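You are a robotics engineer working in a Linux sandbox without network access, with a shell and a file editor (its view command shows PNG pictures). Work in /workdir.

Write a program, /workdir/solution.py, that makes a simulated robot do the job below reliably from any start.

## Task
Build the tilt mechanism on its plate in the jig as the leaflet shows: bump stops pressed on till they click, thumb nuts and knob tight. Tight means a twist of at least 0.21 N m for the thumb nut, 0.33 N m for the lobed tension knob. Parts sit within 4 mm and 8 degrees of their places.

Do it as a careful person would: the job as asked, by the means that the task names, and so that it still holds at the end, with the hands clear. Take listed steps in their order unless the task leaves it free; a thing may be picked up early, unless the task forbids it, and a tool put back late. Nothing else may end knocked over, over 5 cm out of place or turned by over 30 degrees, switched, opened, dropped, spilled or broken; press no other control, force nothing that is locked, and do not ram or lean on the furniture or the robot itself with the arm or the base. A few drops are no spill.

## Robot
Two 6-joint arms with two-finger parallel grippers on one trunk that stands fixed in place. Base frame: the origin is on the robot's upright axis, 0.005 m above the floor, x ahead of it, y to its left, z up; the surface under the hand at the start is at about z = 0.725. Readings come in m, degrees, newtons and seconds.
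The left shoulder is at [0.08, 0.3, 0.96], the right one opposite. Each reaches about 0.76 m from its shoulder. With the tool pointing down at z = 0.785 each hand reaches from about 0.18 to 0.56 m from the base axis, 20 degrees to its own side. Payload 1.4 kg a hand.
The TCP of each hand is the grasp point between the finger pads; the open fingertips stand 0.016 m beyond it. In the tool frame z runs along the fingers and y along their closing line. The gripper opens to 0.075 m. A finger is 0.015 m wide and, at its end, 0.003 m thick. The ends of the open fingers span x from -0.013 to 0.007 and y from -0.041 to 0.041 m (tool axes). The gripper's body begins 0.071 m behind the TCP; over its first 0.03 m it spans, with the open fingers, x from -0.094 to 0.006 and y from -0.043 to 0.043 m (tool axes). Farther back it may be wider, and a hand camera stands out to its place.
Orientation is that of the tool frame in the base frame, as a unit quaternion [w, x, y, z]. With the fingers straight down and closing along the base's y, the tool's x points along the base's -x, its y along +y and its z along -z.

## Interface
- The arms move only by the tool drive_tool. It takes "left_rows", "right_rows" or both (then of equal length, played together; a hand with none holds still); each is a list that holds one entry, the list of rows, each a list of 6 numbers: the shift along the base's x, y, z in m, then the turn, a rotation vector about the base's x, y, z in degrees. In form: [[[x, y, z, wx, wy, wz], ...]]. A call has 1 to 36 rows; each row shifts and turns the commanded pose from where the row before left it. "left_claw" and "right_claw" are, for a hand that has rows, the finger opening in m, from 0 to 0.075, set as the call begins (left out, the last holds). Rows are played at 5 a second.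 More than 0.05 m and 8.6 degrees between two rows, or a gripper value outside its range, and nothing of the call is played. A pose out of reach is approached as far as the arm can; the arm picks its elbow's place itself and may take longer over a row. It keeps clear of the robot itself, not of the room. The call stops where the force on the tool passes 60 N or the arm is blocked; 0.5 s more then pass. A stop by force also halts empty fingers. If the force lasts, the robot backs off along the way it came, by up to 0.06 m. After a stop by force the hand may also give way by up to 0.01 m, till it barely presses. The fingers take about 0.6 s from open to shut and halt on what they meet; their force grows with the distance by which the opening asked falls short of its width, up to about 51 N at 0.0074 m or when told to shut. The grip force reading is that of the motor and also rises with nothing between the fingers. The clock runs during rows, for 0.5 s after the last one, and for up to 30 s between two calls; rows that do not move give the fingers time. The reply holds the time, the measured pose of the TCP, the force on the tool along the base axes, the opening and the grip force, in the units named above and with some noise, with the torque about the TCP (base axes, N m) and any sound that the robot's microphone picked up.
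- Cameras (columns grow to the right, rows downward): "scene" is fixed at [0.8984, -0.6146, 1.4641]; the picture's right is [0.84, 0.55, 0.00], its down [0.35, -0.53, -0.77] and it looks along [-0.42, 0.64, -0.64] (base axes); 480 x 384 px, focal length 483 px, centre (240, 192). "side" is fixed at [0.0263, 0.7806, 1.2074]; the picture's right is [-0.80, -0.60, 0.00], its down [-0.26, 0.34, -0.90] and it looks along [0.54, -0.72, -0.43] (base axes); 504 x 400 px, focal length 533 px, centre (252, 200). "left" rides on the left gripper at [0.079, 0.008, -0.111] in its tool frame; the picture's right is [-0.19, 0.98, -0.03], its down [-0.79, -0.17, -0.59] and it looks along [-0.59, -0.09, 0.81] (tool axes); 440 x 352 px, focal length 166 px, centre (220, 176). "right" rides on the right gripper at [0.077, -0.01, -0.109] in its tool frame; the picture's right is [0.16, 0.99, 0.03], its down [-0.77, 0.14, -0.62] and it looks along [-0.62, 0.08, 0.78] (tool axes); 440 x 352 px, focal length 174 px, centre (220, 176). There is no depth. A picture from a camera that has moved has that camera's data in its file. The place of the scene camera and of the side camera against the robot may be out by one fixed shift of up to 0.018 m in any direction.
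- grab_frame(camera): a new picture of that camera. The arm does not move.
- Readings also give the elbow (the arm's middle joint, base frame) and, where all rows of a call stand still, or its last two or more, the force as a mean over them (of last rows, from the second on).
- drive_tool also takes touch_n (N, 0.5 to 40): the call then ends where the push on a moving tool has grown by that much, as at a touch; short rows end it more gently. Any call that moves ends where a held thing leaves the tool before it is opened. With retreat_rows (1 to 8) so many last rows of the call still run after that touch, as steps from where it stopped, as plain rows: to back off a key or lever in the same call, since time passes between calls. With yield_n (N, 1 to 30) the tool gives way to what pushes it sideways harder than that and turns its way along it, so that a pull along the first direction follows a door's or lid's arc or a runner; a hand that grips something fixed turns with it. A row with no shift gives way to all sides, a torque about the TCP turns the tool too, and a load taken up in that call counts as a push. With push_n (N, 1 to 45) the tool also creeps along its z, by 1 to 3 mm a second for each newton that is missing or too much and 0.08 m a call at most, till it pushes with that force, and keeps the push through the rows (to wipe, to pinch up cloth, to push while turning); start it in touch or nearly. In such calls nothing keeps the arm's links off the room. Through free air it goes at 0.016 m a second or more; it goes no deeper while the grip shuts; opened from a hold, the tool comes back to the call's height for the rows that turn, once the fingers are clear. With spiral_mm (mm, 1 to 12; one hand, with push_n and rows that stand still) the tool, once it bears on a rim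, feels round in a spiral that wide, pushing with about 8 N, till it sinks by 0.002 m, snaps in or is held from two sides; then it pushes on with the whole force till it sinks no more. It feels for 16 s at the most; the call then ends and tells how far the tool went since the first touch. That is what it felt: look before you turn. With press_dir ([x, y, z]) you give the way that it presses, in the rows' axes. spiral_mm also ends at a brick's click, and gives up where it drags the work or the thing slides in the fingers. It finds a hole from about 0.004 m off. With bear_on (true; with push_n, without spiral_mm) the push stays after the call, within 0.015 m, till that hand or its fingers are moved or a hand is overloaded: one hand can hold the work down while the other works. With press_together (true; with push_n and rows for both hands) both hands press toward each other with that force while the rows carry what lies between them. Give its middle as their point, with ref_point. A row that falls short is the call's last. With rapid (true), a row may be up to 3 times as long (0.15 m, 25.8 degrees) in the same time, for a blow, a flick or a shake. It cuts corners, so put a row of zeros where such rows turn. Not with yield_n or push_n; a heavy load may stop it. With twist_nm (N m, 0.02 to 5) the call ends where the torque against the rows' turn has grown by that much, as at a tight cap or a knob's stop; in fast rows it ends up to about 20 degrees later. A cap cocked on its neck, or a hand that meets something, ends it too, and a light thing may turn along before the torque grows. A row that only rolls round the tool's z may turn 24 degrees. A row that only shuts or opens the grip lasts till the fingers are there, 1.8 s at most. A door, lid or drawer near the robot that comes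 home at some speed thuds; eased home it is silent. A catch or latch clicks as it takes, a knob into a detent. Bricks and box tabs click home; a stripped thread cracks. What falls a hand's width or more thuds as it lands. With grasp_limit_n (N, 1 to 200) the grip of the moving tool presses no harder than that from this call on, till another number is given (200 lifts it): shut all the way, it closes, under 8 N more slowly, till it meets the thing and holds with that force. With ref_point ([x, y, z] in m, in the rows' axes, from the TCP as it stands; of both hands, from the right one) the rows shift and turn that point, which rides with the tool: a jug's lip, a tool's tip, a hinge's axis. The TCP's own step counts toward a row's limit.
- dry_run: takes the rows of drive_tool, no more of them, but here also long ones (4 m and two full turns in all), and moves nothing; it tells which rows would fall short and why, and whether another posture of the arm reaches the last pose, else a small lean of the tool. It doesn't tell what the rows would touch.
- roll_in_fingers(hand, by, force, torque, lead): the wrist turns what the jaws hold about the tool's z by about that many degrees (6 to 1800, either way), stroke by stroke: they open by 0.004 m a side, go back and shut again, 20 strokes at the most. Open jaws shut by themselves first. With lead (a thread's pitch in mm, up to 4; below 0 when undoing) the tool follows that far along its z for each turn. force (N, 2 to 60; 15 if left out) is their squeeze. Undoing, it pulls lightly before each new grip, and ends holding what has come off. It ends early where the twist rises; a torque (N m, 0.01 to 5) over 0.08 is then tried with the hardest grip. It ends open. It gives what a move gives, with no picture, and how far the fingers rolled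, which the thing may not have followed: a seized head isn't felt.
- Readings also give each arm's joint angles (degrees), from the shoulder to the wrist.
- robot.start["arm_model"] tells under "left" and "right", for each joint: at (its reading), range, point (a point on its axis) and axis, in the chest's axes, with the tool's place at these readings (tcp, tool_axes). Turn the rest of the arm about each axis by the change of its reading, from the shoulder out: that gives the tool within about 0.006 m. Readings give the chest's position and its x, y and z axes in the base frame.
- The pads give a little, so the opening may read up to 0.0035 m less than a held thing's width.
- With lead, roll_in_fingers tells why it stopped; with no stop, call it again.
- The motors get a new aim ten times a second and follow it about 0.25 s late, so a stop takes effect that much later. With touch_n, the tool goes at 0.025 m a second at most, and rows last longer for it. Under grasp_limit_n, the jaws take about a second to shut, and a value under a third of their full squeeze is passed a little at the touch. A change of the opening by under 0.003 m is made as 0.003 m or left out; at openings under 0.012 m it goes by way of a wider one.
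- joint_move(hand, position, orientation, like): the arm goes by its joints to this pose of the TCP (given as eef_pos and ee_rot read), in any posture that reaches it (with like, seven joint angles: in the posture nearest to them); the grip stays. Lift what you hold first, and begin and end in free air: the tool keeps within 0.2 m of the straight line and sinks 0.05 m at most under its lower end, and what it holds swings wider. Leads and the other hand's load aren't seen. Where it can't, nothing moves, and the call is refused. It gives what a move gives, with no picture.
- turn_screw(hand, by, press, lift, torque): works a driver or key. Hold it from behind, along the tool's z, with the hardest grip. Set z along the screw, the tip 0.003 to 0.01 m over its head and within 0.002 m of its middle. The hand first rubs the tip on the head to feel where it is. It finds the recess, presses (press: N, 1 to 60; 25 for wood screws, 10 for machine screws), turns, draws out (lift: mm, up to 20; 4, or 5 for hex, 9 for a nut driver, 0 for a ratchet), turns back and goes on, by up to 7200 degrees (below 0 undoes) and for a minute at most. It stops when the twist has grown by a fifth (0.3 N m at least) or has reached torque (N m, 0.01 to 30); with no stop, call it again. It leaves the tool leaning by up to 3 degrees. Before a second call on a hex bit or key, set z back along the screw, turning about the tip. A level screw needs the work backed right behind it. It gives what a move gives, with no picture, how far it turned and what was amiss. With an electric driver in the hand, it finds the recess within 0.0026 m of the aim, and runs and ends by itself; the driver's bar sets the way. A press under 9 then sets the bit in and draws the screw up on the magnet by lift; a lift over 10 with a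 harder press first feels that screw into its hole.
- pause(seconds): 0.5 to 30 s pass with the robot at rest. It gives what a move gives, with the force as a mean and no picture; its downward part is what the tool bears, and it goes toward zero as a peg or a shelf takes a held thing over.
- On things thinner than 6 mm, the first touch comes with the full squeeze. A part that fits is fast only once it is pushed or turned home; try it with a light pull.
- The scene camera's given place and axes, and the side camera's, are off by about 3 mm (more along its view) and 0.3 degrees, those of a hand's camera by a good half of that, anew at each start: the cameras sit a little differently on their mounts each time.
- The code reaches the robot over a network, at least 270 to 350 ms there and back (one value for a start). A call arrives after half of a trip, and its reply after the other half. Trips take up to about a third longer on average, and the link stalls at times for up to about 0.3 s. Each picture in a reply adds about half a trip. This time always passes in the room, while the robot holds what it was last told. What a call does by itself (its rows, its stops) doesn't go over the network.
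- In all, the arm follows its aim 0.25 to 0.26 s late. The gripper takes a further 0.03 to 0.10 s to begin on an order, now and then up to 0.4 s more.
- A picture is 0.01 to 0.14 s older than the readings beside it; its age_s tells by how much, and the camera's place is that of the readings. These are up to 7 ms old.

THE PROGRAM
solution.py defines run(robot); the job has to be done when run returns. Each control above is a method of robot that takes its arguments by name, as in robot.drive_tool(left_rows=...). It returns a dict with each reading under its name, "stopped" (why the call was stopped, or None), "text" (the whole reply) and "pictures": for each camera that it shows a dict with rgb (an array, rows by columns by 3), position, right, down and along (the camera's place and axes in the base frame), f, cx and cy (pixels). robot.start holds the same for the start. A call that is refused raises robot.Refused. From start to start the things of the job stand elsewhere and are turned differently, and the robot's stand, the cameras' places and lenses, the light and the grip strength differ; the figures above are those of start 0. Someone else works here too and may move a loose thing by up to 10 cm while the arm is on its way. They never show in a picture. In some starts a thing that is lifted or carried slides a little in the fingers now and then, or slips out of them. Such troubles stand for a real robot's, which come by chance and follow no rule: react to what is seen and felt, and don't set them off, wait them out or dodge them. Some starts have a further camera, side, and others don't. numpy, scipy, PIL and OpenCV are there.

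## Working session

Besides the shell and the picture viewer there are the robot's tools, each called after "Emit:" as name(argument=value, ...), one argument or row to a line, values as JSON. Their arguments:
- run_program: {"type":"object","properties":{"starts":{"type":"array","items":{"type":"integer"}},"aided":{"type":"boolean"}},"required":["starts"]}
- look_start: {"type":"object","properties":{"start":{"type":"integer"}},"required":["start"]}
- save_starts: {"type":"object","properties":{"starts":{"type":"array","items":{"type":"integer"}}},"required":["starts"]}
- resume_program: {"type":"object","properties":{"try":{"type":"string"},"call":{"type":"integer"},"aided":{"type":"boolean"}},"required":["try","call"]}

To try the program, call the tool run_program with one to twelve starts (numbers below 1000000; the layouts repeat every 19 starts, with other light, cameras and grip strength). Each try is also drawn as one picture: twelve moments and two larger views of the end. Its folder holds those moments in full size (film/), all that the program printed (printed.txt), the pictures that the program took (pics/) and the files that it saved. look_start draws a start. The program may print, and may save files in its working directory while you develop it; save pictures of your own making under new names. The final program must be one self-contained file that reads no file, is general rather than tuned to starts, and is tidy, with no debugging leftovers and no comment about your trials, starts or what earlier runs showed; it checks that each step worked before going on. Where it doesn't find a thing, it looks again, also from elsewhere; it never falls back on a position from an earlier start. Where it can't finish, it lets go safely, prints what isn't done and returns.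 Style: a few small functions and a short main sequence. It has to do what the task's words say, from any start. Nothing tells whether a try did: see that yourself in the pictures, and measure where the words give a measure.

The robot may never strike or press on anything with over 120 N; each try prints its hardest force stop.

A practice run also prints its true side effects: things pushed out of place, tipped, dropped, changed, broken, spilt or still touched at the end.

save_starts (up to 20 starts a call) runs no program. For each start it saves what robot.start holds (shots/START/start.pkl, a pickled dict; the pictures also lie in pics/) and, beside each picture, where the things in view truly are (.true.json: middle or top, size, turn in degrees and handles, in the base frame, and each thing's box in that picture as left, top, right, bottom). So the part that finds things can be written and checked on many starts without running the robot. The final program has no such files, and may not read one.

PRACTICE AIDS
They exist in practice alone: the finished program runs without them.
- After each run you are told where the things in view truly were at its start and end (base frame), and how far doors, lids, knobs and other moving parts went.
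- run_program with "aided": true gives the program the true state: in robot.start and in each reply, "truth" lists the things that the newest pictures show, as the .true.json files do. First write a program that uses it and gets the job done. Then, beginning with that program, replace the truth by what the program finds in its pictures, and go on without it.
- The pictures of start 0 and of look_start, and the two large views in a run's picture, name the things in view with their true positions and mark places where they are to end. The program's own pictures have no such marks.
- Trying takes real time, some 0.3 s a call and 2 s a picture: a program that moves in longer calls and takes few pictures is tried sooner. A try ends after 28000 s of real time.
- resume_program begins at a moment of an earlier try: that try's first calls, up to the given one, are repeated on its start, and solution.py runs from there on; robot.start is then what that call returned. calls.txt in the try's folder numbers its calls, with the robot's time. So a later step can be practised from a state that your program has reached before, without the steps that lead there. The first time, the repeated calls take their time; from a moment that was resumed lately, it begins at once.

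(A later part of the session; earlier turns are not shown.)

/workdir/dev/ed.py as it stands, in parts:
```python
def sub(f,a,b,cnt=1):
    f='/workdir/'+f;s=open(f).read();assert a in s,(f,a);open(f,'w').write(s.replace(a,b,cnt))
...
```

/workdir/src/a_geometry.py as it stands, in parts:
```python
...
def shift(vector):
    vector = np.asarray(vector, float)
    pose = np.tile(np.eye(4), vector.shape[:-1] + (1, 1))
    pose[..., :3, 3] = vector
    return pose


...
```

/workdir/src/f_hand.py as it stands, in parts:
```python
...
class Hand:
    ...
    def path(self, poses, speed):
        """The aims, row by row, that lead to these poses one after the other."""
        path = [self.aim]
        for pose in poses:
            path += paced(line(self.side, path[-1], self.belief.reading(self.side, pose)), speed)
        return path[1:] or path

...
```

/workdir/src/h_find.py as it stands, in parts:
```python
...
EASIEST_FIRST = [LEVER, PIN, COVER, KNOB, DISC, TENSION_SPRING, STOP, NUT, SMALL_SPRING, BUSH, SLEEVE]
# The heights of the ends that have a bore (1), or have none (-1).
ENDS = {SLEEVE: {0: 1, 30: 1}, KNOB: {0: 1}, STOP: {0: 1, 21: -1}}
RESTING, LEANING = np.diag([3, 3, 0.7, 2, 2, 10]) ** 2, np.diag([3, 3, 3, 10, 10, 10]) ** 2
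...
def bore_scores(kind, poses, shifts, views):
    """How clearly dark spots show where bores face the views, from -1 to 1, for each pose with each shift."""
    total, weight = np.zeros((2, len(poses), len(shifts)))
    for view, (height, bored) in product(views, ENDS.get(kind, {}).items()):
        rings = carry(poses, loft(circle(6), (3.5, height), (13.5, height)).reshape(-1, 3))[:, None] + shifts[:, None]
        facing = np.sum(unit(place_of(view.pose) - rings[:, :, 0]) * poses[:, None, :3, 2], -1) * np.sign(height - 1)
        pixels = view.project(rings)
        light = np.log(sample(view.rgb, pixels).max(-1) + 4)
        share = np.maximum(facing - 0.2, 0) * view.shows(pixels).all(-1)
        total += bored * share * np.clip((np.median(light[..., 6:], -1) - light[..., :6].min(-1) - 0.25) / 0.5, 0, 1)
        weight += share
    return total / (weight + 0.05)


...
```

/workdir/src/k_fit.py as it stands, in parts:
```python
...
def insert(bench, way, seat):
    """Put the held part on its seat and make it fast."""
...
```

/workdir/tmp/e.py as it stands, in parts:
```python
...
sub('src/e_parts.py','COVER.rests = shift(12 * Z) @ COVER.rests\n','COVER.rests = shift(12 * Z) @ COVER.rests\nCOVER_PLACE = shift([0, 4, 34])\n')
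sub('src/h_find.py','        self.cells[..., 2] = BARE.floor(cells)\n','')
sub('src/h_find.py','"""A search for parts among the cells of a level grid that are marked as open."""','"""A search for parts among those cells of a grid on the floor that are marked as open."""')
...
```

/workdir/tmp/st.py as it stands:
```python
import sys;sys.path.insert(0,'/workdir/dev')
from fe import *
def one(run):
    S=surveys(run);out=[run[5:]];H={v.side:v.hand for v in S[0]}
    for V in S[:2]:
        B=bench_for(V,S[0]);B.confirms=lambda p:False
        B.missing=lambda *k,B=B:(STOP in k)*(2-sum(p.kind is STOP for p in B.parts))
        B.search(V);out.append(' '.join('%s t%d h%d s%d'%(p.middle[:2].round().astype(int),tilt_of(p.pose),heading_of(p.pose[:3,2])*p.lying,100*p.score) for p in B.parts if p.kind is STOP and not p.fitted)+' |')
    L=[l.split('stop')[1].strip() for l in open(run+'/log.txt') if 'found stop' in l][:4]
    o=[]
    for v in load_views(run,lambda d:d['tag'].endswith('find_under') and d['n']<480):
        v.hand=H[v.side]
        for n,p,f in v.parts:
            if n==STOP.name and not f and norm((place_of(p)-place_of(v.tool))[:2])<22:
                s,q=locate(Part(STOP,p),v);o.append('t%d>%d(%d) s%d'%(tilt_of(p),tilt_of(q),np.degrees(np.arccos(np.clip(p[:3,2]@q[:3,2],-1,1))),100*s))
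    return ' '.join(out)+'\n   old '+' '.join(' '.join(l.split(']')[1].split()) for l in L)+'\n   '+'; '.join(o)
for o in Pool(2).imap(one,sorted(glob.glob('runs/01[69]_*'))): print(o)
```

View /workdir/tmp/a.png

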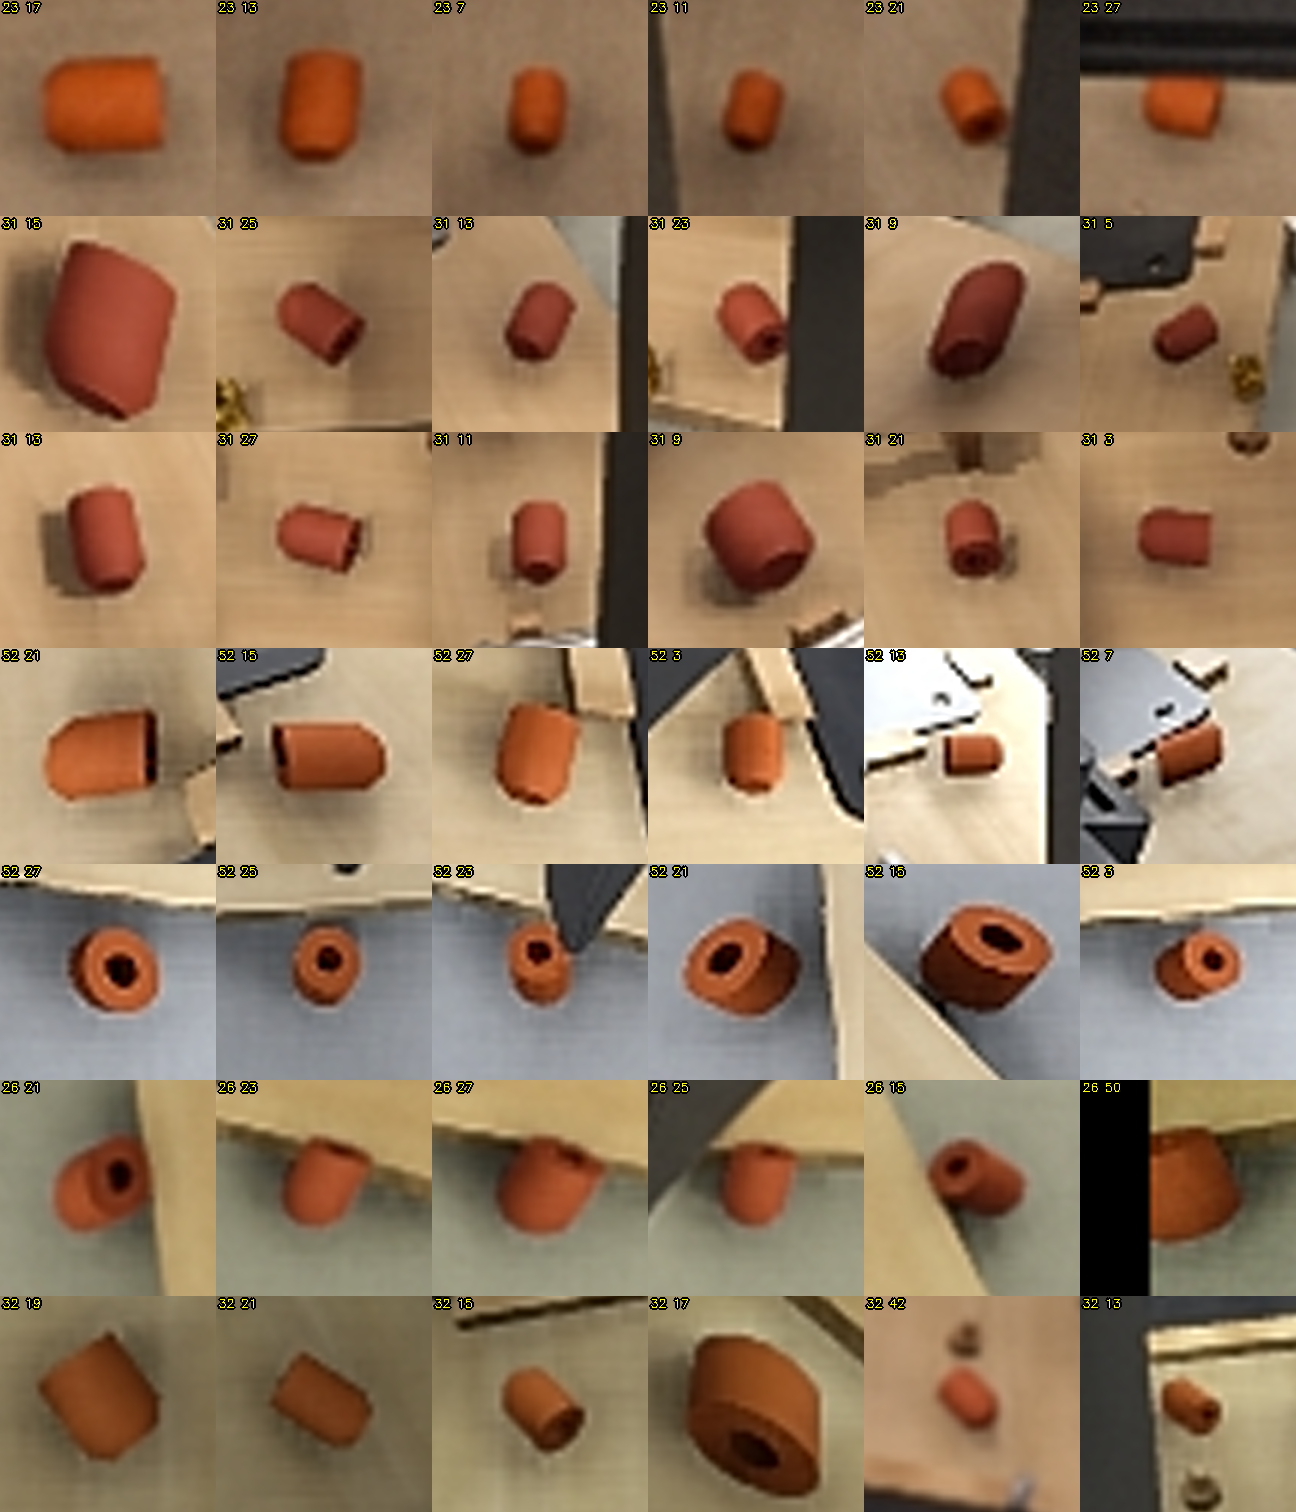

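```bash
cd /workdir && python3 - <<'E'
import sys;sys.path.insert(0,'dev')
from ed import *
f='src/h_find.py'
sub(f,'''# The heights of the ends that have a bore (1), or have none (-1).
ENDS = {SLEEVE: {0: 1, 30: 1}, KNOB: {0: 1}, STOP: {0: 1, 21: -1}}''','''# The heights of some ends, and whether they have a bore.
ENDS = {SLEEVE: {0: True, 30: True}, KNOB: {0: True}, STOP: {21: False}}''')
sub(f,'''    """How clearly dark spots show where bores face the views, from -1 to 1, for each pose with each shift."""''','''    """For each pose with each shift: up to 1 for dark spots at its bores, down to -1 for one on a closed end that faces up."""''')
sub(f,'''        total += bored * share * np.clip((np.median(light[..., 6:], -1) - light[..., :6].min(-1) - 0.25) / 0.5, 0, 1)
''','''        spot = np.clip((np.median(light[..., 6:], -1) - light[..., :6].min(-1) - 0.25) / 0.5, 0, 1)
        total += share * spot * (1 if bored else -poses[:, None, 2, 2].clip(0))
''')
E
cat dev/ed.py; python3 tmp/st.py > tmp/st1.txt; cut -c1-200 tmp/st1.txt
```

```text
def sub(f,a,b,cnt=1):
    f='/workdir/'+f;s=open(f).read();assert a in s,(f,a);open(f,'w').write(s.replace(a,b,cnt))
def between(f,a,b,new):
    f='/workdir/'+f;s=open(f).read();i=s.index(a);j=s.index(b,i) if b else len(s);open(f,'w').write(s[:i]+new+s[j:])
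016_start19 [-115    4] t89 h-51 s70 [-52 147] t89 h113 s65 | [-158   -4] t88 h-83 s70 [-55 145] t88 h113 s65 |
   old t89 h-51 s0.70 t89 h113 s0.65 t89 h-84 s0.70 t89 h114 s0.66
   t89>89(154) s12; t88>88(0) s67; t88>88(1) s43; t0>0(0) s64; t1>1(2) s72; t0>0(0) s67; t0>0(1) s56
016_start22 [-141  161] t0 h0 s78 [-99 228] t89 h-56 s72 | [-94 161] t0 h0 s75 [-102  226] t89 h-57 s72 |
   old t1 h-3 s0.78 t89 h-56 s0.73 t1 h5 s0.75 t89 h-57 s0.72
   t0>0(1) s72; t89>87(1) s71; t0>0(1) s65; t1>0(0) s63
016_start23 [-69 145] t88 h-141 s71 [122 263] t90 h85 s71 | [ -93 -293] t0 h0 s77 [-18 231] t0 h0 s73 |
   old t89 h-141 s0.72 t90 h86 s0.72 t1 h7 s0.77 t1 h-6 s0.74
   t88>89(0) s64; t90>89(0) s71; t89>88(1) s66; t0>1(1) s64; t1>0(0) s27; t0>1(1) s68; t1>2(1) s65; t0>0(0) s65; t0>2(1) s61
016_start25 [-111  161] t90 h-43 s74 [164 279] t89 h14 s72 | [-53 174] t0 h0 s79 [-94 343] t0 h0 s73 |
   old t91 h-44 s0.74 t90 h15 s0.72 t1 h11 s0.79 t1 h1 s0.73
   t90>86(3) s69; t89>89(0) s72; t88>89(0) s65; t0>0(0) s69; t0>0(0) s66
016_start26 [143 339] t90 h170 s64 [-130  182] t88 h174 s52 | [ -35 -367] t0 h0 s75 [-95 142] t0 h0 s71 |
   old t91 h171 s0.65 t89 h175 s0.52 t1 h-3 s0.75 t0 h1 s0.72
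   t90>90(1) s59; t88>89(178) s45; t89>88(177) s48; t88>88(1) s41; t88>89(1) s59; t0>0(0) s64; t0>0(1) s64
016_start27 [-137   39] t90 h126 s72 [197 245] t90 h134 s54 | [-94  14] t0 h0 s77 [-81 219] t1 h0 s72 |
   old t90 h126 s0.72 t90 h134 s0.54 t1 h-4 s0.78 t1 h6 s0.73
   t90>91(1) s62; t90>88(3) s60; t90>88(114) s41; t88>88(1) s47; t89>90(79) s56; t90>90(34) s62; t90>91(1) s59; t0>0(0) s63; t1>0(0) s64
016_start29 [-105  144] t89 h-55 s70 [-72 230] t89 h59 s67 | [-96 159] t0 h0 s75 [-24 165] t89 h40 s69 |
   old t89 h-55 s0.70 t89 h60 s0.68 t0 h-6 s0.76 t89 h41 s0.70
   t89>90(0) s70; t89>88(0) s64; t89>89(29) s8; t89>90(1) s66; t90>90(0) s61; t0>0(0) s63; t0>1(0) s63
016_start30 [-60 192] t89 h-144 s68 [-133  114] t87 h-34 s65 | [-97 220] t1 h0 s78 [-34 189] t0 h0 s76 |
   old t90 h-145 s0.69 t88 h-35 s0.66 t1 h9 s0.79 t1 h-9 s0.77
   t89>89(0) s67; t87>88(3) s60; t88>88(1) s62; t0>0(0) s63; t1>0(1) s68
016_start32 [ 23 171] t89 h-55 s77 [-114  191] t89 h-71 s71 | [ 23 172] t89 h-55 s78 [-114  191] t90 h-72 s69 |
   old t90 h-55 s0.77 t89 h-72 s0.72 t90 h-55 s0.78 t90 h-72 s0.70
   t89>89(0) s68; t89>89(0) s66; t90>87(2) s66; t0>0(0) s66; t0>0(0) s68
016_start37 [116 258] t88 h5 s72 [-110  193] t88 h-33 s71 | [ -95 -245] t0 h0 s79 [-98 204] t0 h0 s76 |
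   old t88 h6 s0.73 t89 h-33 s0.72 t1 h-1 s0.80 t0 h3 s0.77
   t88>89(0) s66; t88>88(0) s70; t88>86(2) s67; t0>0(0) s68; t0>0(0) s64
019_start20 [ 21 264] t89 h-98 s69 [138 304] t88 h-54 s68 | [ -94 -380] t0 h0 s77 [ -81 -244] t0 h0 s74 |
   old t90 h-98 s0.69 t89 h-55 s0.68 t0 h4 s0.77 t0 h-1 s0.75
   t89>87(2) s64; t88>89(0) s68; t89>90(0) s55; t0>0(0) s62; t0>0(0) s64
019_start21 [-112  -24] t89 h-107 s75 [-48 206] t89 h-165 s69 | [-95 205] t0 h0 s80 [-96 -19] t0 h0 s78 |
   old t90 h-108 s0.76 t89 h-166 s0.69 t0 h-11 s0.81 t0 h1 s0.79
   t89>88(1) s63; t89>88(1) s64; t0>0(0) s65; t0>0(0) s70
019_start23 [-69 145] t88 h-141 s72 [122 263] t91 h83 s72 | [ -96 -352] t0 h0 s77 [-35 231] t0 h0 s76 |
   old t89 h-141 s0.73 t92 h83 s0.72 t1 h-5 s0.78 t1 h4 s0.76
   t88>88(0) s63; t91>90(1) s70; t90>88(1) s65; t0>1(1) s66; t0>0(0) s61
019_start24 [-95 169] t89 h170 s70 [-104  133] t89 h-125 s70 | [-95 145] t0 h0 s78 [-96 252] t1 h0 s73 |
   old t90 h171 s0.71 t89 h-126 s0.70 t1 h1 s0.78 t1 h2 s0.74
   t89>89(0) s65; t89>89(0) s66; t0>0(0) s65; t1>0(1) s62
019_start28 [ -9 209] t90 h152 s68 [ 57 296] t90 h106 s63 | [-49 216] t0 h0 s74 [-95 343] t0 h0 s67 |
   old t90 h152 s0.68 t90 h106 s0.63 t1 h-6 s0.74 t1 h-7 s0.67
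   t90>88(1) s56; t90>88(2) s60; t90>90(1) s56; t0>0(1) s62; t1>1(2) s63; t0>1(2) s61
019_start31 [-91 165] t89 h45 s77 [-24 248] t90 h78 s74 | [-27 248] t89 h79 s72 [-45 208] t88 h46 s67 |
   old t90 h46 s0.78 t91 h78 s0.75 t90 h79 s0.72 t88 h47 s0.68
   t89>89(14) s4; t89>89(2) s50; t88>86(2) s70
019_start32 [ 23 171] t89 h-55 s75 [-114  191] t89 h-71 s72 | [ 23 172] t89 h-55 s77 [-114  191] t89 h-71 s74 |
   old t90 h-55 s0.76 t90 h-72 s0.72 t90 h-56 s0.77 t90 h-72 s0.75
   t89>89(2) s73; t89>88(1) s67; t89>87(1) s65; t0>0(0) s64; t0>0(0) s67
019_start52 [-136  185] t179 h0 s81 [-64 147] t89 h160 s71 | [-95 220] t179 h0 s81 [-65 143] t90 h159 s70 |
   old t1 h3 s0.76 t90 h161 s0.72 t1 h-2 s0.79 t91 h160 s0.71
   t0>179(179) s72; t90>89(2) s60; t0>0(0) s66; t3>179(176) s72; t1>179(178) s73; t1>179(178) s66
019_start53 [-16 190] t89 h121 s74 [-113  138] t89 h-62 s71 | [-96 -21] t0 h0 s75 [ -50 -382] t0 h0 s74 |
   old t89 h122 s0.75 t89 h-62 s0.72 t1 h1 s0.75 t1 h-3 s0.74
   t89>90(1) s58; t89>88(1) s65; t0>1(1) s62; t0>0(1) s65
019_start54 [-74 174] t88 h-119 s75 [-63 248] t89 h7 s71 | [-95 232] t0 h0 s76 [ -80 -383] t0 h0 s75 |
   old t89 h-120 s0.75 t90 h8 s0.71 t0 h-0 s0.76 t1 h-4 s0.75
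   t88>88(0) s68; t89>88(1) s71; t89>88(0) s68; t0>0(0) s67; t0>0(0) s64
```

```bash
cd /workdir && cat src/f_hand.py src/i_bench.py
```

```text
from e_parts import *
# ---------------------------------------------------------------- the hands

FADING = list(np.linspace(1, 0, 7))
LIGHT = 2.5
ROSETTE = np.array([np.sin(5 * angle) * np.r_[np.cos(angle), np.sin(angle), 0] for angle in np.arange(1, 30) * np.pi / 30])
MOST_DROOP = np.array([0.5, 3, 2.5, 3, 2.5, 1])


def finger_solids(outline, gap):
    """A piece of both fingers, from its corners' x and z in the tool's frame and the thickness there."""
    x, z, thickness = np.array(outline, float).T
    finger = np.array([np.c_[x, 0 * x + gap / 2, z], np.c_[x, thickness + gap / 2, z]])
    return [finger, (finger * [1, -1, 1])[::-1]]


def fingers_shown(gap):
    """The fingers' ends as the hand's camera sees them, then their roots."""
    return (finger_solids([(6, -25, 10.3), (-35.6, -25, 10.3), (-6.7, 15, 2.4), (6, 15, 2.4)], gap + 0.7)
            + finger_solids([(6, -70, 32), (-100, -70, 26), (-100, -52, 26), (-40, -22, 10), (6, -22, 10)], gap))


def skin(solid, pitch):
    """Points all over a solid with four corners to a ring."""
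    counts = [int(norm(np.diff(solid.reshape(2, 4, 3)[:, [0, 1, 3, 2]].reshape(2, 2, 2, 3), axis=k), axis=-1).max() / pitch) + 2
              for k in range(3)]
    shares = np.stack(np.meshgrid(*[np.linspace(0, 1, count) for count in counts]), -1).reshape(-1, 3)
    a, b, c = shares[((shares == 0) | (shares == 1)).any(1)].T
    return np.einsum("in,jn,ijk->nk", [1 - a, a], [(1 - b) * (1 - c), (1 - b) * c, b * c, b * (1 - c)], solid)


def hand_points(gap, mount):
    """Points on the fingertips, and on the rest of the gripper and its camera, in the tool's frame."""
    tips = finger_solids([(6, -8, 7.5), (-29, -8, 7.5), (-6.5, 16, 3), (6, 16, 3)], gap)
    rest = (finger_solids([(6, -25, 11), (-45, -25, 11), (-29, -8, 7.5), (6, -8, 7.5)], gap)
            + finger_solids([(6, -62, 24), (-70, -44, 16), (-45, -25, 11), (6, -25, 11)], gap)
            + finger_solids([(-60, -66, 16), (-97, -66, 16), (-97, -54, 16), (-70, -44, 16)], gap)
            + [block((-94, 6), (-44, 44), (-76, -70)), block((0, 75), (-9, 9), (-113, -106)), block((-76, -12), (-32, 32), (-200, -76)),
               carry(mount, block((-12, 12), (-12, 12), (-12, 12)))])
    return np.concatenate([skin(s, 4) for s in tips]), np.concatenate([skin(s, 8 if s[..., 2].min() > -150 else 25) for s in rest])


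def tremble(levels):
    """Leads for the joints that swing to and fro from row to row."""
    return np.outer(np.multiply(levels, (-1.0) ** np.arange(len(levels))), STICTION)


class Hand:
    """One arm with its gripper and camera; it takes and gives poses in the jig's frame.

    The aim is the reading that is wanted, the order what the motors are told so that the soft joints get there.
    """

    def __init__(self, robot, belief, side):
        self.robot, self.belief, self.side = robot, belief, side
        self.reading = None
        self.take(robot.start)
        self.aim = self.order = self.reading
        self.droop, self.droop_doubt, self.heard = np.zeros(6), 1, ""
        self.mount = inv(self.reading) @ camera_pose(robot.start["pictures"][side])
        self.part, self.hold, self.white, self.parked, self.outlines = None, None, None, False, {}

    def take(self, reply):
        before, self.reply = self.reading, reply
        w, x, y, z = self.read("ee_rot")
        self.reading = shift(1000 * self.read("eef_pos"))
        self.reading[:3, :3] = Rotation.from_quat([x, y, z, w]).as_matrix()
        if before is not None:
            self.belief.moved(self.side, joint_angles(self.side, self.reading) - joint_angles(self.side, before))

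    def read(self, name):
        return np.array(self.reply[f"{self.side}_{name}"])

    @property
    def pose(self):
        return self.belief.tool(self.side, self.reading)

    @property
    def shoulder(self):
        return place_of(self.belief.to_jig(shift(SHOULDER[self.side])))

    @property
    def gap(self):
        return 1000 * self.read("gripper_width") / self.belief.size

    def angles(self, poses):
        """The joint angles that reach these poses, near enough for planning."""
        return joint_angles(self.side, self.belief.to_base(poses)) - self.belief.errors(self.side)[1]

    def slack(self, poses):
        """How many degrees the joint that is nearest its limit has left."""
        angles = self.angles(poses)
        return np.minimum(angles - JOINT_LOW, JOINT_HIGH - angles).min(-1)

    def points(self, gap):
        gap = round(gap * self.belief.size)
        if gap not in self.outlines:
            self.outlines[gap] = hand_points(gap, self.mount)
        return [points / self.belief.size for points in self.outlines[gap]]

    def path(self, poses, speed):
        """The aims, row by row, that lead to these poses one after the other."""
        path = [self.aim]
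        for pose in poses:
            path += paced(line(self.side, path[-1], self.belief.reading(self.side, pose)), speed)
        return path[1:] or path

    def rows_to(self, angles):
        """Take the order on to these joint angles; returns the rows for that, no finer than the robot takes them."""
        step = step_between(self.order, link_poses(self.side, angles)[-1])
        pieces = int(max(norm(step[:3]) / 49, norm(step[3:]) / 8.5)) + 1
        move, swing = (step[:3] / pieces).round(1), (step[3:] / pieces).round(2)
        self.order = stepped(self.order, pieces * np.r_[move, swing])
        return [np.r_[move / 1000, swing].tolist()] * pieces

    def follow(self, path, lead=0, gap=None, **options):
        """Play a path of aims, with the joints led on by so much more; tells whether it got through."""
        if gap is not None:
            options[f"{self.side}_claw"] = float(np.clip(gap * self.belief.size / 1000, 0, 0.075))
        angles = joint_angles(self.side, np.array(path))
        self.droop_doubt = min(self.droop_doubt + 0.03 + np.ptp(angles, axis=0).max() / 60, 2)
        self.aim, rows = path[-1], sum(map(self.rows_to, np.clip(angles + self.droop + lead, JOINT_LOW, JOINT_HIGH)), [])
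        for first in range(0, len(rows), 36):
            options[f"{self.side}_rows"] = [rows[first:first + 36]]
            self.take(self.robot.drive_tool(**options))
            self.heard += str(self.reply.get("heard") or "")
            if self.reply["stopped"] or "out of reach" in self.reply["text"]:
                self.aim = self.order = self.reading
                return False
        return True

    def go(self, *poses, speed=200, rest=0, gap=None):
        """Aim at these poses one after the other; the soft arm presses lightly on what holds it back."""
        path = self.path(poses, speed)
        return self.follow(path + path[-1:] * rest, gap=gap)

    def glide(self, path, gap=None):
        """Follow a path through free air, shake the joints loose at its end, and learn how far they droop."""
        through = self.follow(path + path[-1:] * 6, tremble([0] * (len(path) - 1) + FADING), gap)
        gain = self.droop_doubt = self.droop_doubt / (1 + self.droop_doubt)
        miss = joint_angles(self.side, self.aim) - joint_angles(self.side, self.reading)
        self.droop = np.clip(self.droop + gain * miss, -MOST_DROOP, MOST_DROOP)
        return through

    def move(self, *poses, speed=80, gap=None):
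        return self.glide(self.path(poses, speed), gap)

    def home_in(self, goal, within=1.0, tries=3):
        """Move to a pose again and again till the arm comes to rest close to it."""
        for _ in range(tries):
            self.move(goal)
            miss = norm(step_between(self.pose, goal) * [1, 1, 0.6, 0.4, 0.4, 0.4])
            if miss < within:
                break
            self.droop_doubt += miss > 2.5

    def land(self, pose, speed=12):
        """Go slowly toward a pose, trembling so that no joint sticks."""
        path = self.path([pose], speed)
        return self.follow(path + path[-1:] * 3, tremble([0.8] * len(path) + FADING[2::2]))

    def bearing(self, path, forces, direction=-Z):
        """The leads for the joints that make the tool press with these forces along a path."""
        return np.reshape(forces, (-1, 1)) * [pressing(self.side, row, direction) for row in joint_angles(self.side, np.array(path))]

    def press(self, force, radius=0, shake=1.0):
        """Bear down lightly, rub to and fro over the aim if a radius is given, and press for a moment; the light push stays on."""
        rub = list(shift(radius * ROSETTE) @ self.aim) if radius else []
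        ramp = list(np.linspace(LIGHT, force, int(force / 4) + 1))
        forces = [LIGHT] * len(rub) + ramp + [force] * 3 + ramp[::-1]
        path = rub + [self.aim] * (len(forces) - len(rub))
        return self.follow(path, self.bearing(path, forces) + tremble([shake] * (len(path) - 1) + [0]))

    def find_fingers(self, picture, mount):
        shape = Shape(fingers_shown(self.gap * self.belief.size)[:2])
        shape.sharp[:], shape.length[shape.points[:, 2] < -20] = False, 0
        view = View(picture, scaled(self.belief.seat(self.side, mount), self.belief.size))
        pose, weight, agree = fit_shape(shape, np.eye(4), [view], np.diag([3, 3, 3, .01, .01, .01]) ** 2, (6, 4, 3, 2, 1.5))
        if agree > 0.6:
            self.belief.learn_seat(self.side, mount, place_of(pose), weight[:3, :3] / 4)

    def look(self, clutter):
        """Take a picture and learn from the open fingers in it, and from the jig where the clutter leaves it free."""
        picture = self.robot.grab_frame(camera=self.side)["pictures"][self.side]
        belief, mount = self.belief, inv(self.reading) @ camera_pose(picture)
        if self.gap > 65:
            self.find_fingers(picture, mount)
        pose, slope = belief.expect(self.side, self.reading, mount)
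        fingers = [carry(self.pose, solid / belief.size) for solid in fingers_shown(self.gap * belief.size)]
        view = View(picture, pose).without(fingers)
        seen, cover = view.without(clutter), slope @ belief.cover @ slope.T
        weight, view.agree = track_jig(seen, cover + slope[:, :4] @ np.diag([4, 4, 0, 0.3]) @ slope[:, :4].T)
        miss = view.miss = step_between(pose, seen.pose)
        if view.agree >= 25:
            if miss @ inv(np.eye(6) + weight @ cover) @ weight @ miss > 40:
                belief.doubt_jig(norm(miss[:2]))
            belief.learn(self.side, self.reading, mount, seen.pose, weight)
        view.hand, view.pose = self, self.pose @ belief.seat(self.side, mount)
        return view
from h_find import *
# ---------------------------------------------------------------- moving about the bench

# Tool poses for a look round: x and y in the base frame, heading, lean and roll, for the left hand.
STATIONS = [(320, 300, 0, -15, 0), (360, 460, 30, 15, 100), (560, 420, 15, 30, 100), (640, 420, 10, 40, 100),
            (520, 420, 15, 15, 100), (520, 300, 0, 0, 100), (520, 140, -20, 15, 70), (600, 260, -5, 30, 0),
            (600, 100, -20, 30, -100), (480, 100, -25, 0, -100), (280, 140, -35, -15, -70), (320, 180, -25, -15, -35),
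            (360, 220, -15, -15, -35)]
PARKING = (270, 430, 30, 0, 0)
BEAM = block((0, 178), (-700, 700), (0, 865))
TABLE_EDGE, WIDE_OPEN, HOVER = 190, 99, 40


class Bench:
    """The hands and the parts as far as they are known; ghosts are parts that turned out not to be there."""

    def __init__(self, robot):
        self.belief, self.parts, self.ghosts, self.failures, self.surveys, self.stale = Belief(), [], [], [], 0, True
        self.hands = [Hand(robot, self.belief, side) for side in ("left", "right")]
        self.robot, self.home = robot, None
        self.find_jig(robot.start)

    def find_jig(self, reply):
        """Take the jig's rough place from the scene camera."""
        scene = reply["pictures"]["scene"]
        found = self.belief.to_base(search_jig(View(scene, self.belief.to_jig(camera_pose(scene))), 200))
        self.belief.mean[:4] = np.r_[place_of(found), turn_of(found)[2]]
        self.belief.doubt_jig(15)

    def ground(self, *without):
        beam = carry(self.belief.to_jig(np.eye(4)), BEAM / self.belief.size)
        return Ground([beam] + solids_of(part for part in self.parts if part not in without))

    def station(self, hand, x, y, heading, lean, roll, height=135):
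        sign = 1 if hand.side == "left" else -1
        pose = tool_pose([x, sign * y, self.belief.mean[2] + height], sign * heading, lean) @ turn(Z, sign * roll)
        return self.belief.to_jig(pose)

    def park(self, hand):
        if not hand.parked:
            self.cross(hand, self.station(hand, *PARKING, height=190))
        hand.parked = True

    def clear_hands(self):
        for hand in self.hands:
            self.park(hand)

    def travel(self, hand, goal, gap=None, exact=True):
        """Cross over to a goal, with the other hand out of the way."""
        self.park(self.hands[hand is self.hands[0]])
        hand.parked = False
        if not self.cross(hand, goal, gap, exact) and exact:
            raise Failed(f"the {hand.side} hand did not get through")

    def cross(self, hand, goal, gap=None, exact=False):
        """Go up as far as needed, across, and down to the goal; tells whether the hand got through."""
        gaps = np.unique(np.linspace(hand.gap, hand.gap if gap is None else min(gap, 80), 3).round())
        points = np.concatenate(sum(map(hand.points, gaps), []))[::2]
        if hand.part:
            points = np.r_[points, carry(hand.hold, hand.part.kind.shape.points)]
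        low = line(hand.side, hand.aim, self.belief.reading(hand.side, goal))
        lifts = 12 - self.ground(hand.part).headroom(np.array([self.belief.tool(hand.side, aim) for aim in low]), points, 14)
        steps_apart = np.abs(np.arange(len(low)) - np.arange(len(low))[:, None])
        high = raised(low, np.max(lifts - 5 * np.maximum(steps_apart - 2, 0), 1).clip(0))
        up, down = (paced(np.array(ends), 150) * int(norm(ends[0] - ends[1]) > 2) for ends in ((low[0], high[0]), (high[-1], low[-1])))
        if up and gap is not None and not hand.follow(up):
            return False
        path = up * (gap is None) + paced(high, 200) + down
        return hand.glide(path[:-1] + [low[-1]], gap) if exact else hand.follow(path, gap=gap)

    def look(self, hand):
        if hand.part:
            hand.part.pose = hand.pose @ hand.hold
        return hand.look(solids_of(part for part in self.parts if part.fitted or part is hand.part))

    def look_round(self, hand):
        """Pictures from all of a hand's stations, which lie a little differently each time."""
        views, change = [], np.array([-12, -10, 0, 0, 0, 8]) * (self.surveys % 3)
        for station in STATIONS:
            self.travel(hand, self.station(hand, *(np.r_[station, 135] + change)), WIDE_OPEN, exact=False)
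            views.append(self.look(hand))
        if hand.white is None:
            table = plan_points(np.arange(-230, -150, 10.), np.arange(-400, 400, 10.), TABLE).reshape(-1, 3)
            hand.white = np.median(np.concatenate([
                sample(view.rgb, view.project(table))[view.shows(view.project(table)) & (view.depth(table) > 30)] for view in views]), 0)
        return views

    def survey(self):
        """Look the whole bench over with both hands, and find the loose parts anew."""
        for _ in range(3):
            self.belief.doubt_jig(8)
            views = [view for hand in sorted(self.hands, key=lambda hand: hand.parked) for view in self.look_round(hand)]
            if np.mean([view.agree for view in views]) > 60:
                break
            self.clear_hands()
            self.find_jig(self.robot.grab_frame(camera="scene"))
        else:
            raise Failed("the jig is not to be found")
        if self.home is None:
            self.home = self.belief.to_base(np.eye(4))
        self.parts = [part for part in self.parts if part.fitted]
        self.search(views)
        self.ghosts, self.surveys, self.stale = [], self.surveys + 1, False

    def lose(self, part, *ghosts):
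        self.parts.remove(part)
        self.ghosts, self.stale = self.ghosts + list(ghosts), True

    def loose(self):
        return [part for part in self.parts if not part.fitted]

    def missing(self, *kinds):
        return sum(seat.kind in kinds for seat in SEATS) - sum(part.kind in kinds for part in self.parts)

    def search(self, views):
        """Find what is missing, in front of the leaflet and on the table: first what is plain, then the rest from close by."""
        cells = plan_points(np.arange(-380, 570, CELL), np.arange(-690, 690, CELL), 0)
        cells[..., 2] = (COVERED if any(part.covers for part in self.parts) else BARE).floor(cells)
        base = carry(self.belief.to_base(np.eye(4)), cells * self.belief.size)
        x, y, _ = np.moveaxis(carry(inv(self.home), base) / self.belief.size, -1, 0)
        search = Search(views, cells, (base[..., 0] > TABLE_EDGE) & (x < np.where(np.abs(y) < 245, 220, 290)) & (np.abs(y) < 530))
        for kind in filter(self.missing, EASIEST_FIRST):
            self.parts += [part for part in self.guesses(search, kind, 0.5) if part.sure][:self.missing(kind)]
        for kind in filter(self.missing, EASIEST_FIRST):
            for part in self.guesses(search, kind, 0.2)[:self.missing(kind) + 3]:
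                if self.missing(kind) and (part.sure or self.confirms(part)):
                    self.parts.append(part)

    def guesses(self, search, kind, least):
        return search.find(kind, self.missing(kind), self.parts + [ghost for ghost in self.ghosts if ghost.kind is kind], least)

    def confirms(self, part):
        """Whether a picture from as close as a hand gets shows this part."""
        ground, ways = self.ground(), []
        backs, leans = np.reshape(np.meshgrid([20, 50, 100, 170], [-20, 0, 20, 40]), (2, -1))
        for hand in self.hands:
            tools = tool_pose(70 * Z - np.outer(backs, X), 0 * leans, leans)
            tools = shift(part.middle) @ turn(Z, heading_of(part.middle - hand.shoulder)) @ tools
            tools = raised(tools, np.maximum(15 - ground.headroom(tools, np.concatenate(hand.points(78)), 14), 0))
            costs = strain(hand, tools) + norm(place_of(tools) - part.middle, axis=1) / 20
            ways.append(Way(costs.min(), hand, tools[costs.argmin()]))
        way = cheapest(ways)
        if way.cost == np.inf:
            return False
        self.travel(way.hand, way.grasp, WIDE_OPEN, exact=False)
        part.score, part.pose = locate(part, self.look(way.hand), 5)
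        return part.score > 0.75 * part.kind.sure_score and not any(map(part.overlaps, self.parts))
```

```bash
cd /workdir && cat src/j_work.py src/l_job.py
```

```text
from i_bench import *
# ---------------------------------------------------------------- taking and putting down

STUD_HANDLE = Kind("long stud", MIRROR, 0, Shape([drum(8, 0, 99)]), [(None, 32 * Z, 8)], SPINS, [SPINS[:1]])


def feel_hold(bench, hand, lifted=True):
    """Look how the part sits in the fingers: it can slide sideways or, once lifted, downward, and the cover can turn."""
    if hand.gap < 3:
        raise Failed(f"the {hand.part.kind.name} has slipped out")
    view, kind = bench.look(hand).without([LONG_STUD_SOLID]), hand.part.kind
    pad, start = hand.pose @ shift(PAD), hand.pose @ hand.hold

    def slipped(steps):
        return np.array([pad @ nudge(step) @ inv(pad) @ start for step in steps])
    slips = [np.r_[-pad[2, :3] if lifted else np.cross(pad[2, :3], Y) * 0.6, 0, 0, 0]]
    slips += [np.r_[0, 0, 0, hand.hold[:3, 2]]] * (kind is COVER)
    for slip in slips[::-1]:
        starts = slipped(np.outer(np.r_[0, -12:13] if slip[3:].any() else np.r_[0, -5:9], slip))
        scores = edge_scores(kind.shape, starts, np.zeros((1, 3)), [view])[:, 0]
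        start = starts[scores.argmax() * (scores.max() > max(scores[0] + 0.15, 0.3))]
    spread = step_between(start, slipped(np.r_[np.diag([0.4, 0.2, 0.3, 0.5, 1.5, 0.5]), 1.5 * np.array(slips)]))
    hand.hold = inv(hand.pose) @ fit_shape(kind.shape, start, [view], spread.T @ spread)[0]


def find_under(bench, hand, part):
    """Look for a part under the hand, where it is thought to lie; returns the view."""
    before, view = copy(part), bench.look(hand)
    part.score, part.pose = locate(part, view)
    if part.score < min(part.kind.sure_score / 2, 0.3):
        bench.lose(part, before)
        raise Failed(f"the {part.kind.name} is not where it was")
    if norm(part.middle - before.middle) > 6 or norm(turn_of(part.pose @ inv(before.pose))) > 9:
        raise Failed(f"the {part.kind.name} lies otherwise than thought")
    return view


def take(bench, way, part):
    """Find a part under the hand, take it the planned way and lift it a little."""
    hand, kind, before = way.hand, part.kind, copy(part)
    gap = opening(hand, bench.ground(part), way.grasp, way.width)
    bench.travel(hand, raised(way.grasp, HOVER), gap)
    view = find_under(bench, hand, part)
    grasp = shift((part.middle - before.middle) * [1, 1, 0]) @ way.grasp
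    hand.home_in(raised(grasp, 24), (gap - way.width) / 5)
    hand.land(raised(grasp, 6), speed=30)
    part.pose = kind.nearest_twin(settle(kind, part.pose, [view, bench.look(hand)])[1], before.pose)
    hand.home_in(shift((part.middle - before.middle) * [1, 1, 0]) @ way.grasp, 1.2)
    hand.go(rest=4, gap=0)
    if not (-9.5 if kind is STOP else -5.5) < hand.gap - way.width < 2.5:
        hand.go(rest=2, gap=gap)
        raise Failed(f"the {kind.name} is not between the fingers")
    hand.part, hand.hold = part, centred(inv(hand.pose) @ part.pose, way.hold, kind)
    feel_hold(bench, hand, lifted=False)
    hand.droop_doubt = 2
    hand.move(raised(hand.pose, 25), speed=50)


def centred(hold, planned, kind):
    """The hold once the pads have drawn the part to their middle and squared it up."""
    pad = carry(inv(planned), PAD)
    line = hold[:3, :3] @ planned[1, :3]
    if kind.round and abs(planned[1, 2]) < 0.5:
        line = unit(Y - hold[1, 2] * hold[:3, 2])
    square = turn(np.degrees(np.cross(line * np.sign(line[1]), Y)))
    at = carry(hold, pad)
    return shift(at * [1, 0, 1]) @ square @ shift(-at) @ hold


def let_go(hand, width):
    """Ease off, open the fingers and rise from the part."""
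    if hand.part:
        hand.part.pose, hand.part = hand.pose @ hand.hold, None
    tool = hand.pose
    hand.go(raised(tool, -1), speed=40)
    hand.go(rest=2, gap=width + 8)
    hand.droop_doubt = 2
    hand.land(raised(tool, 25), speed=40)
    hand.go(raised(tool, HOVER), gap=width + 24)


def set_aside(bench, way):
    """Put the held part down on its spot."""
    hand, part = way.hand, way.hand.part
    bench.travel(hand, raised(way.goal @ inv(hand.hold), 15))
    feel_hold(bench, hand)
    tool = way.goal @ inv(hand.hold)
    hand.home_in(raised(tool, 4), 2)
    hand.go(raised(tool, -2.5), speed=15)
    let_go(hand, way.width)
    rests = np.array([part.kind.nearest_twin(rest, part.pose) for rest in part.rests])
    part.pose = rests[likeness_of(rests, part.pose).argmax()]
    part.score, part.pose = locate(part, bench.look(hand))


def put_back(bench, way):
    """Free the hand of a part that could not be fitted; one that has slipped out is to be looked for."""
    with suppress(Failed):
        if way.hand.gap > 3:
            set_aside(bench, way._replace(goal=way.grasp @ way.hold))
    if way.hand.part:
        bench.lose(way.hand.part)
        let_go(way.hand, way.width)


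def rake_in(bench, way, part):
    """Lay the shut fingers on a part that is too far off to grip, and draw it nearer."""
    hand, before = way.hand, part.middle
    bench.travel(hand, raised(way.grasp, 30), gap=0)
    find_under(bench, hand, part)
    start, end = shift((part.middle - before) * [1, 1, 0]) @ np.array([way.grasp, way.goal])
    hand.home_in(raised(start, 10), 3)
    hand.land(raised(start, -5))
    path = hand.path([start, end], 25)
    hand.follow(path, hand.bearing(path, LIGHT))
    hand.move(raised(end, 60))
    bench.lose(part)


def drag_jig(bench, way, target, turning):
    """Lead the hand that holds the jig on, in short stages, till the jig is at this pose in the base frame.

    The hand pulls with the force that the jig turns out to need, and bears down so that the plate doesn't tip.
    """
    hand, belief, pull = way.hand, bench.belief, 5
    for _ in range(14):
        step, before = step_between(np.eye(4), belief.to_jig(target)), hand.pose
        if norm(step[:3]) < 6:
            break
        ahead = unit(step[:3])
        stage = np.r_[ahead * min(norm(step[:3]), 35), 0, 0, np.clip(1.5 * step[5], -turning, turning)]
        path = hand.path([stepped(way.grasp, stage)], 30)
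        path += path[-1:] * 2
        hand.follow(path, hand.bearing(path, pull, ahead - 0.3 * Z))
        pull = np.clip(pull + 0.15 * (stage[:3] - place_of(hand.pose - before)) @ ahead, 0, 25)
        belief.mean[[0, 1, 3]] += step_between(belief.to_base(before), belief.to_base(hand.pose))[[0, 1, 5]]
        belief.doubt_jig(5)
        bench.look(hand)
    hand.go(way.grasp, speed=60)


def slide_jig(bench, places):
    """Take the jig by its cover or low on its long stud, and slide it to each x, y and heading."""
    belief = bench.belief
    targets = np.array([shift([x, y, belief.mean[2]]) @ turn(Z, heading) for x, y, heading in places])
    covers = [part for part in bench.parts if part.covers]
    ways = all_picks(bench.hands, bench.ground(*covers), covers[0] if covers else Part(STUD_HANDLE, shift([*LONG_STUD, 0])))
    ends = belief.to_jig(np.r_[targets, shift(45 * X) @ targets])
    way = cheapest(way._replace(cost=way.cost + strain(way.hand, ends @ way.grasp).clip(0, 99).sum()) for way in ways)
    if not way.hand:
        raise Failed("the jig can't be reached")
    bench.travel(way.hand, raised(way.grasp, 50), way.width + 24)
    bench.look(way.hand)
    way.hand.home_in(way.grasp, 1.5)
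    way.hand.go(rest=3, gap=0)
    for target in targets:
        drag_jig(bench, way, target, 13 if covers else 6)
    let_go(way.hand, way.width + 16)
    belief.doubt_jig(3)
    bench.look(way.hand)
    bench.stale, bench.failures = True, []
from k_fit import *
# ---------------------------------------------------------------- the job

WORK_PLACE = np.array([398., 0, 0])


def move_part(bench, part, seat=None):
    """Make one move with a part, toward its seat or just to where it can stand; tells whether there was one to try."""
    part.failures = [grasp for grasp in bench.failures if norm(place_of(grasp) - part.middle) < 40]
    rest = bench.ground(part)
    way, last = plan(bench.hands, rest, part, seat)
    rake = raking_way(bench.hands, rest, part) if seat and way.cost + 2 * len(part.failures) > 10 else Way()
    way = cheapest([way, rake])
    if not way.hand:
        return False
    part.moves += 1
    try:
        if way is rake:
            rake_in(bench, way, part)
        elif last and seat:
            take(bench, way, part)
            insert(bench, way, seat)
        else:
            take(bench, way, part)
            set_aside(bench, way)
    except Failed:
        bench.failures.append(way.grasp)
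        if way.hand.part:
            put_back(bench, way)
        elif part in bench.parts and len(part.failures) % 3 == 2:
            bench.lose(part, part)
    return True


def in_lane(part):
    """Whether a part lies on the table between the jig and the robot."""
    return part.middle[0] < -120 and abs(part.middle[1]) < 500


def clear_lane(bench):
    """Lift onto the jig what lies in its way, then stand up what would roll when it is pulled."""
    for _ in range(40):
        while bench.stale or bench.surveys < 2 and bench.missing(*EASIEST_FIRST):
            bench.survey()
        parts = [part for part in bench.loose() if part.moves < 6 and (in_lane(part) or part.kind.round and part.lying)]
        if not any(move_part(bench, part) for part in sorted(parts, key=lambda part: part.lying)):
            return


def draw_jig_near(bench):
    """Pull the jig to where the hands can work upright on it, and ease it off what it may have pushed along."""
    clear_lane(bench)
    pushing = bench.missing(*EASIEST_FIRST) > 0 or any(map(in_lane, bench.parts))
    slide_jig(bench, [WORK_PLACE - 26 * X] * pushing + [WORK_PLACE])


def neighbours(bench, part, distance):
    """The other loose parts that come this close to a part, as seen from above, and are worth another move."""
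    def outline(part):
        return carry(part.pose, part.kind.shape.points)[:, :2]
    return [other for other in bench.loose()
            if other is not part and other.moves < 6 and norm(outline(other)[:, None] - outline(part), axis=-1).min() < distance]


def make_room(bench, part):
    """Move a neighbour of a part that can't be taken; failing that, nudge the part with the jig and look anew."""
    if not any(move_part(bench, other) for other in neighbours(bench, part, 45)):
        bench.ghosts.append(part)
        slide_jig(bench, [WORK_PLACE + 28 * unit(part.middle * [3, 1, 0]), WORK_PLACE])


def fit(bench, seat):
    """Get a part onto its seat, in as many moves as it takes."""
    last_survey = bench.surveys + 5
    for _ in range(16):
        if bench.stale and bench.surveys < last_survey:
            bench.survey()
        parts = sorted((part for part in bench.loose() if part.kind is seat.kind), key=lambda part: norm(part.middle - place_of(seat.pose)))
        in_way = [part for part in neighbours(bench, Part(seat.kind, seat.pose), 8) if part not in parts]
        if not parts:
            bench.stale = True
        elif not any(move_part(bench, part) for part in in_way) and not any(move_part(bench, part, seat) for part in parts):
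            make_room(bench, parts[0])
        if any(part.fitted for part in parts):
            return
    raise Failed(f"a {seat.kind.name} could not be fitted")


def assemble(bench):
    draw_jig_near(bench)
    for seat in SEATS:
        fit(bench, seat)


def return_jig(bench):
    """Push the jig back to where it lay, stopping a little short of the leaflet."""
    if bench.home is not None:
        slide_jig(bench, [(bench.home[0, 3] - 18, bench.home[1, 3], turn_of(bench.home)[2])])


def run(robot):
    bench = Bench(robot)
    for step in (assemble, return_jig, Bench.clear_hands):
        try:
            step(bench)
        except (Failed, robot.Refused) as reason:
            print(f"Not done: {reason}.")
    for seat in SEATS[sum(part.fitted for part in bench.parts):]:
        print(f"Not fitted: a {seat.kind.name}.")
```

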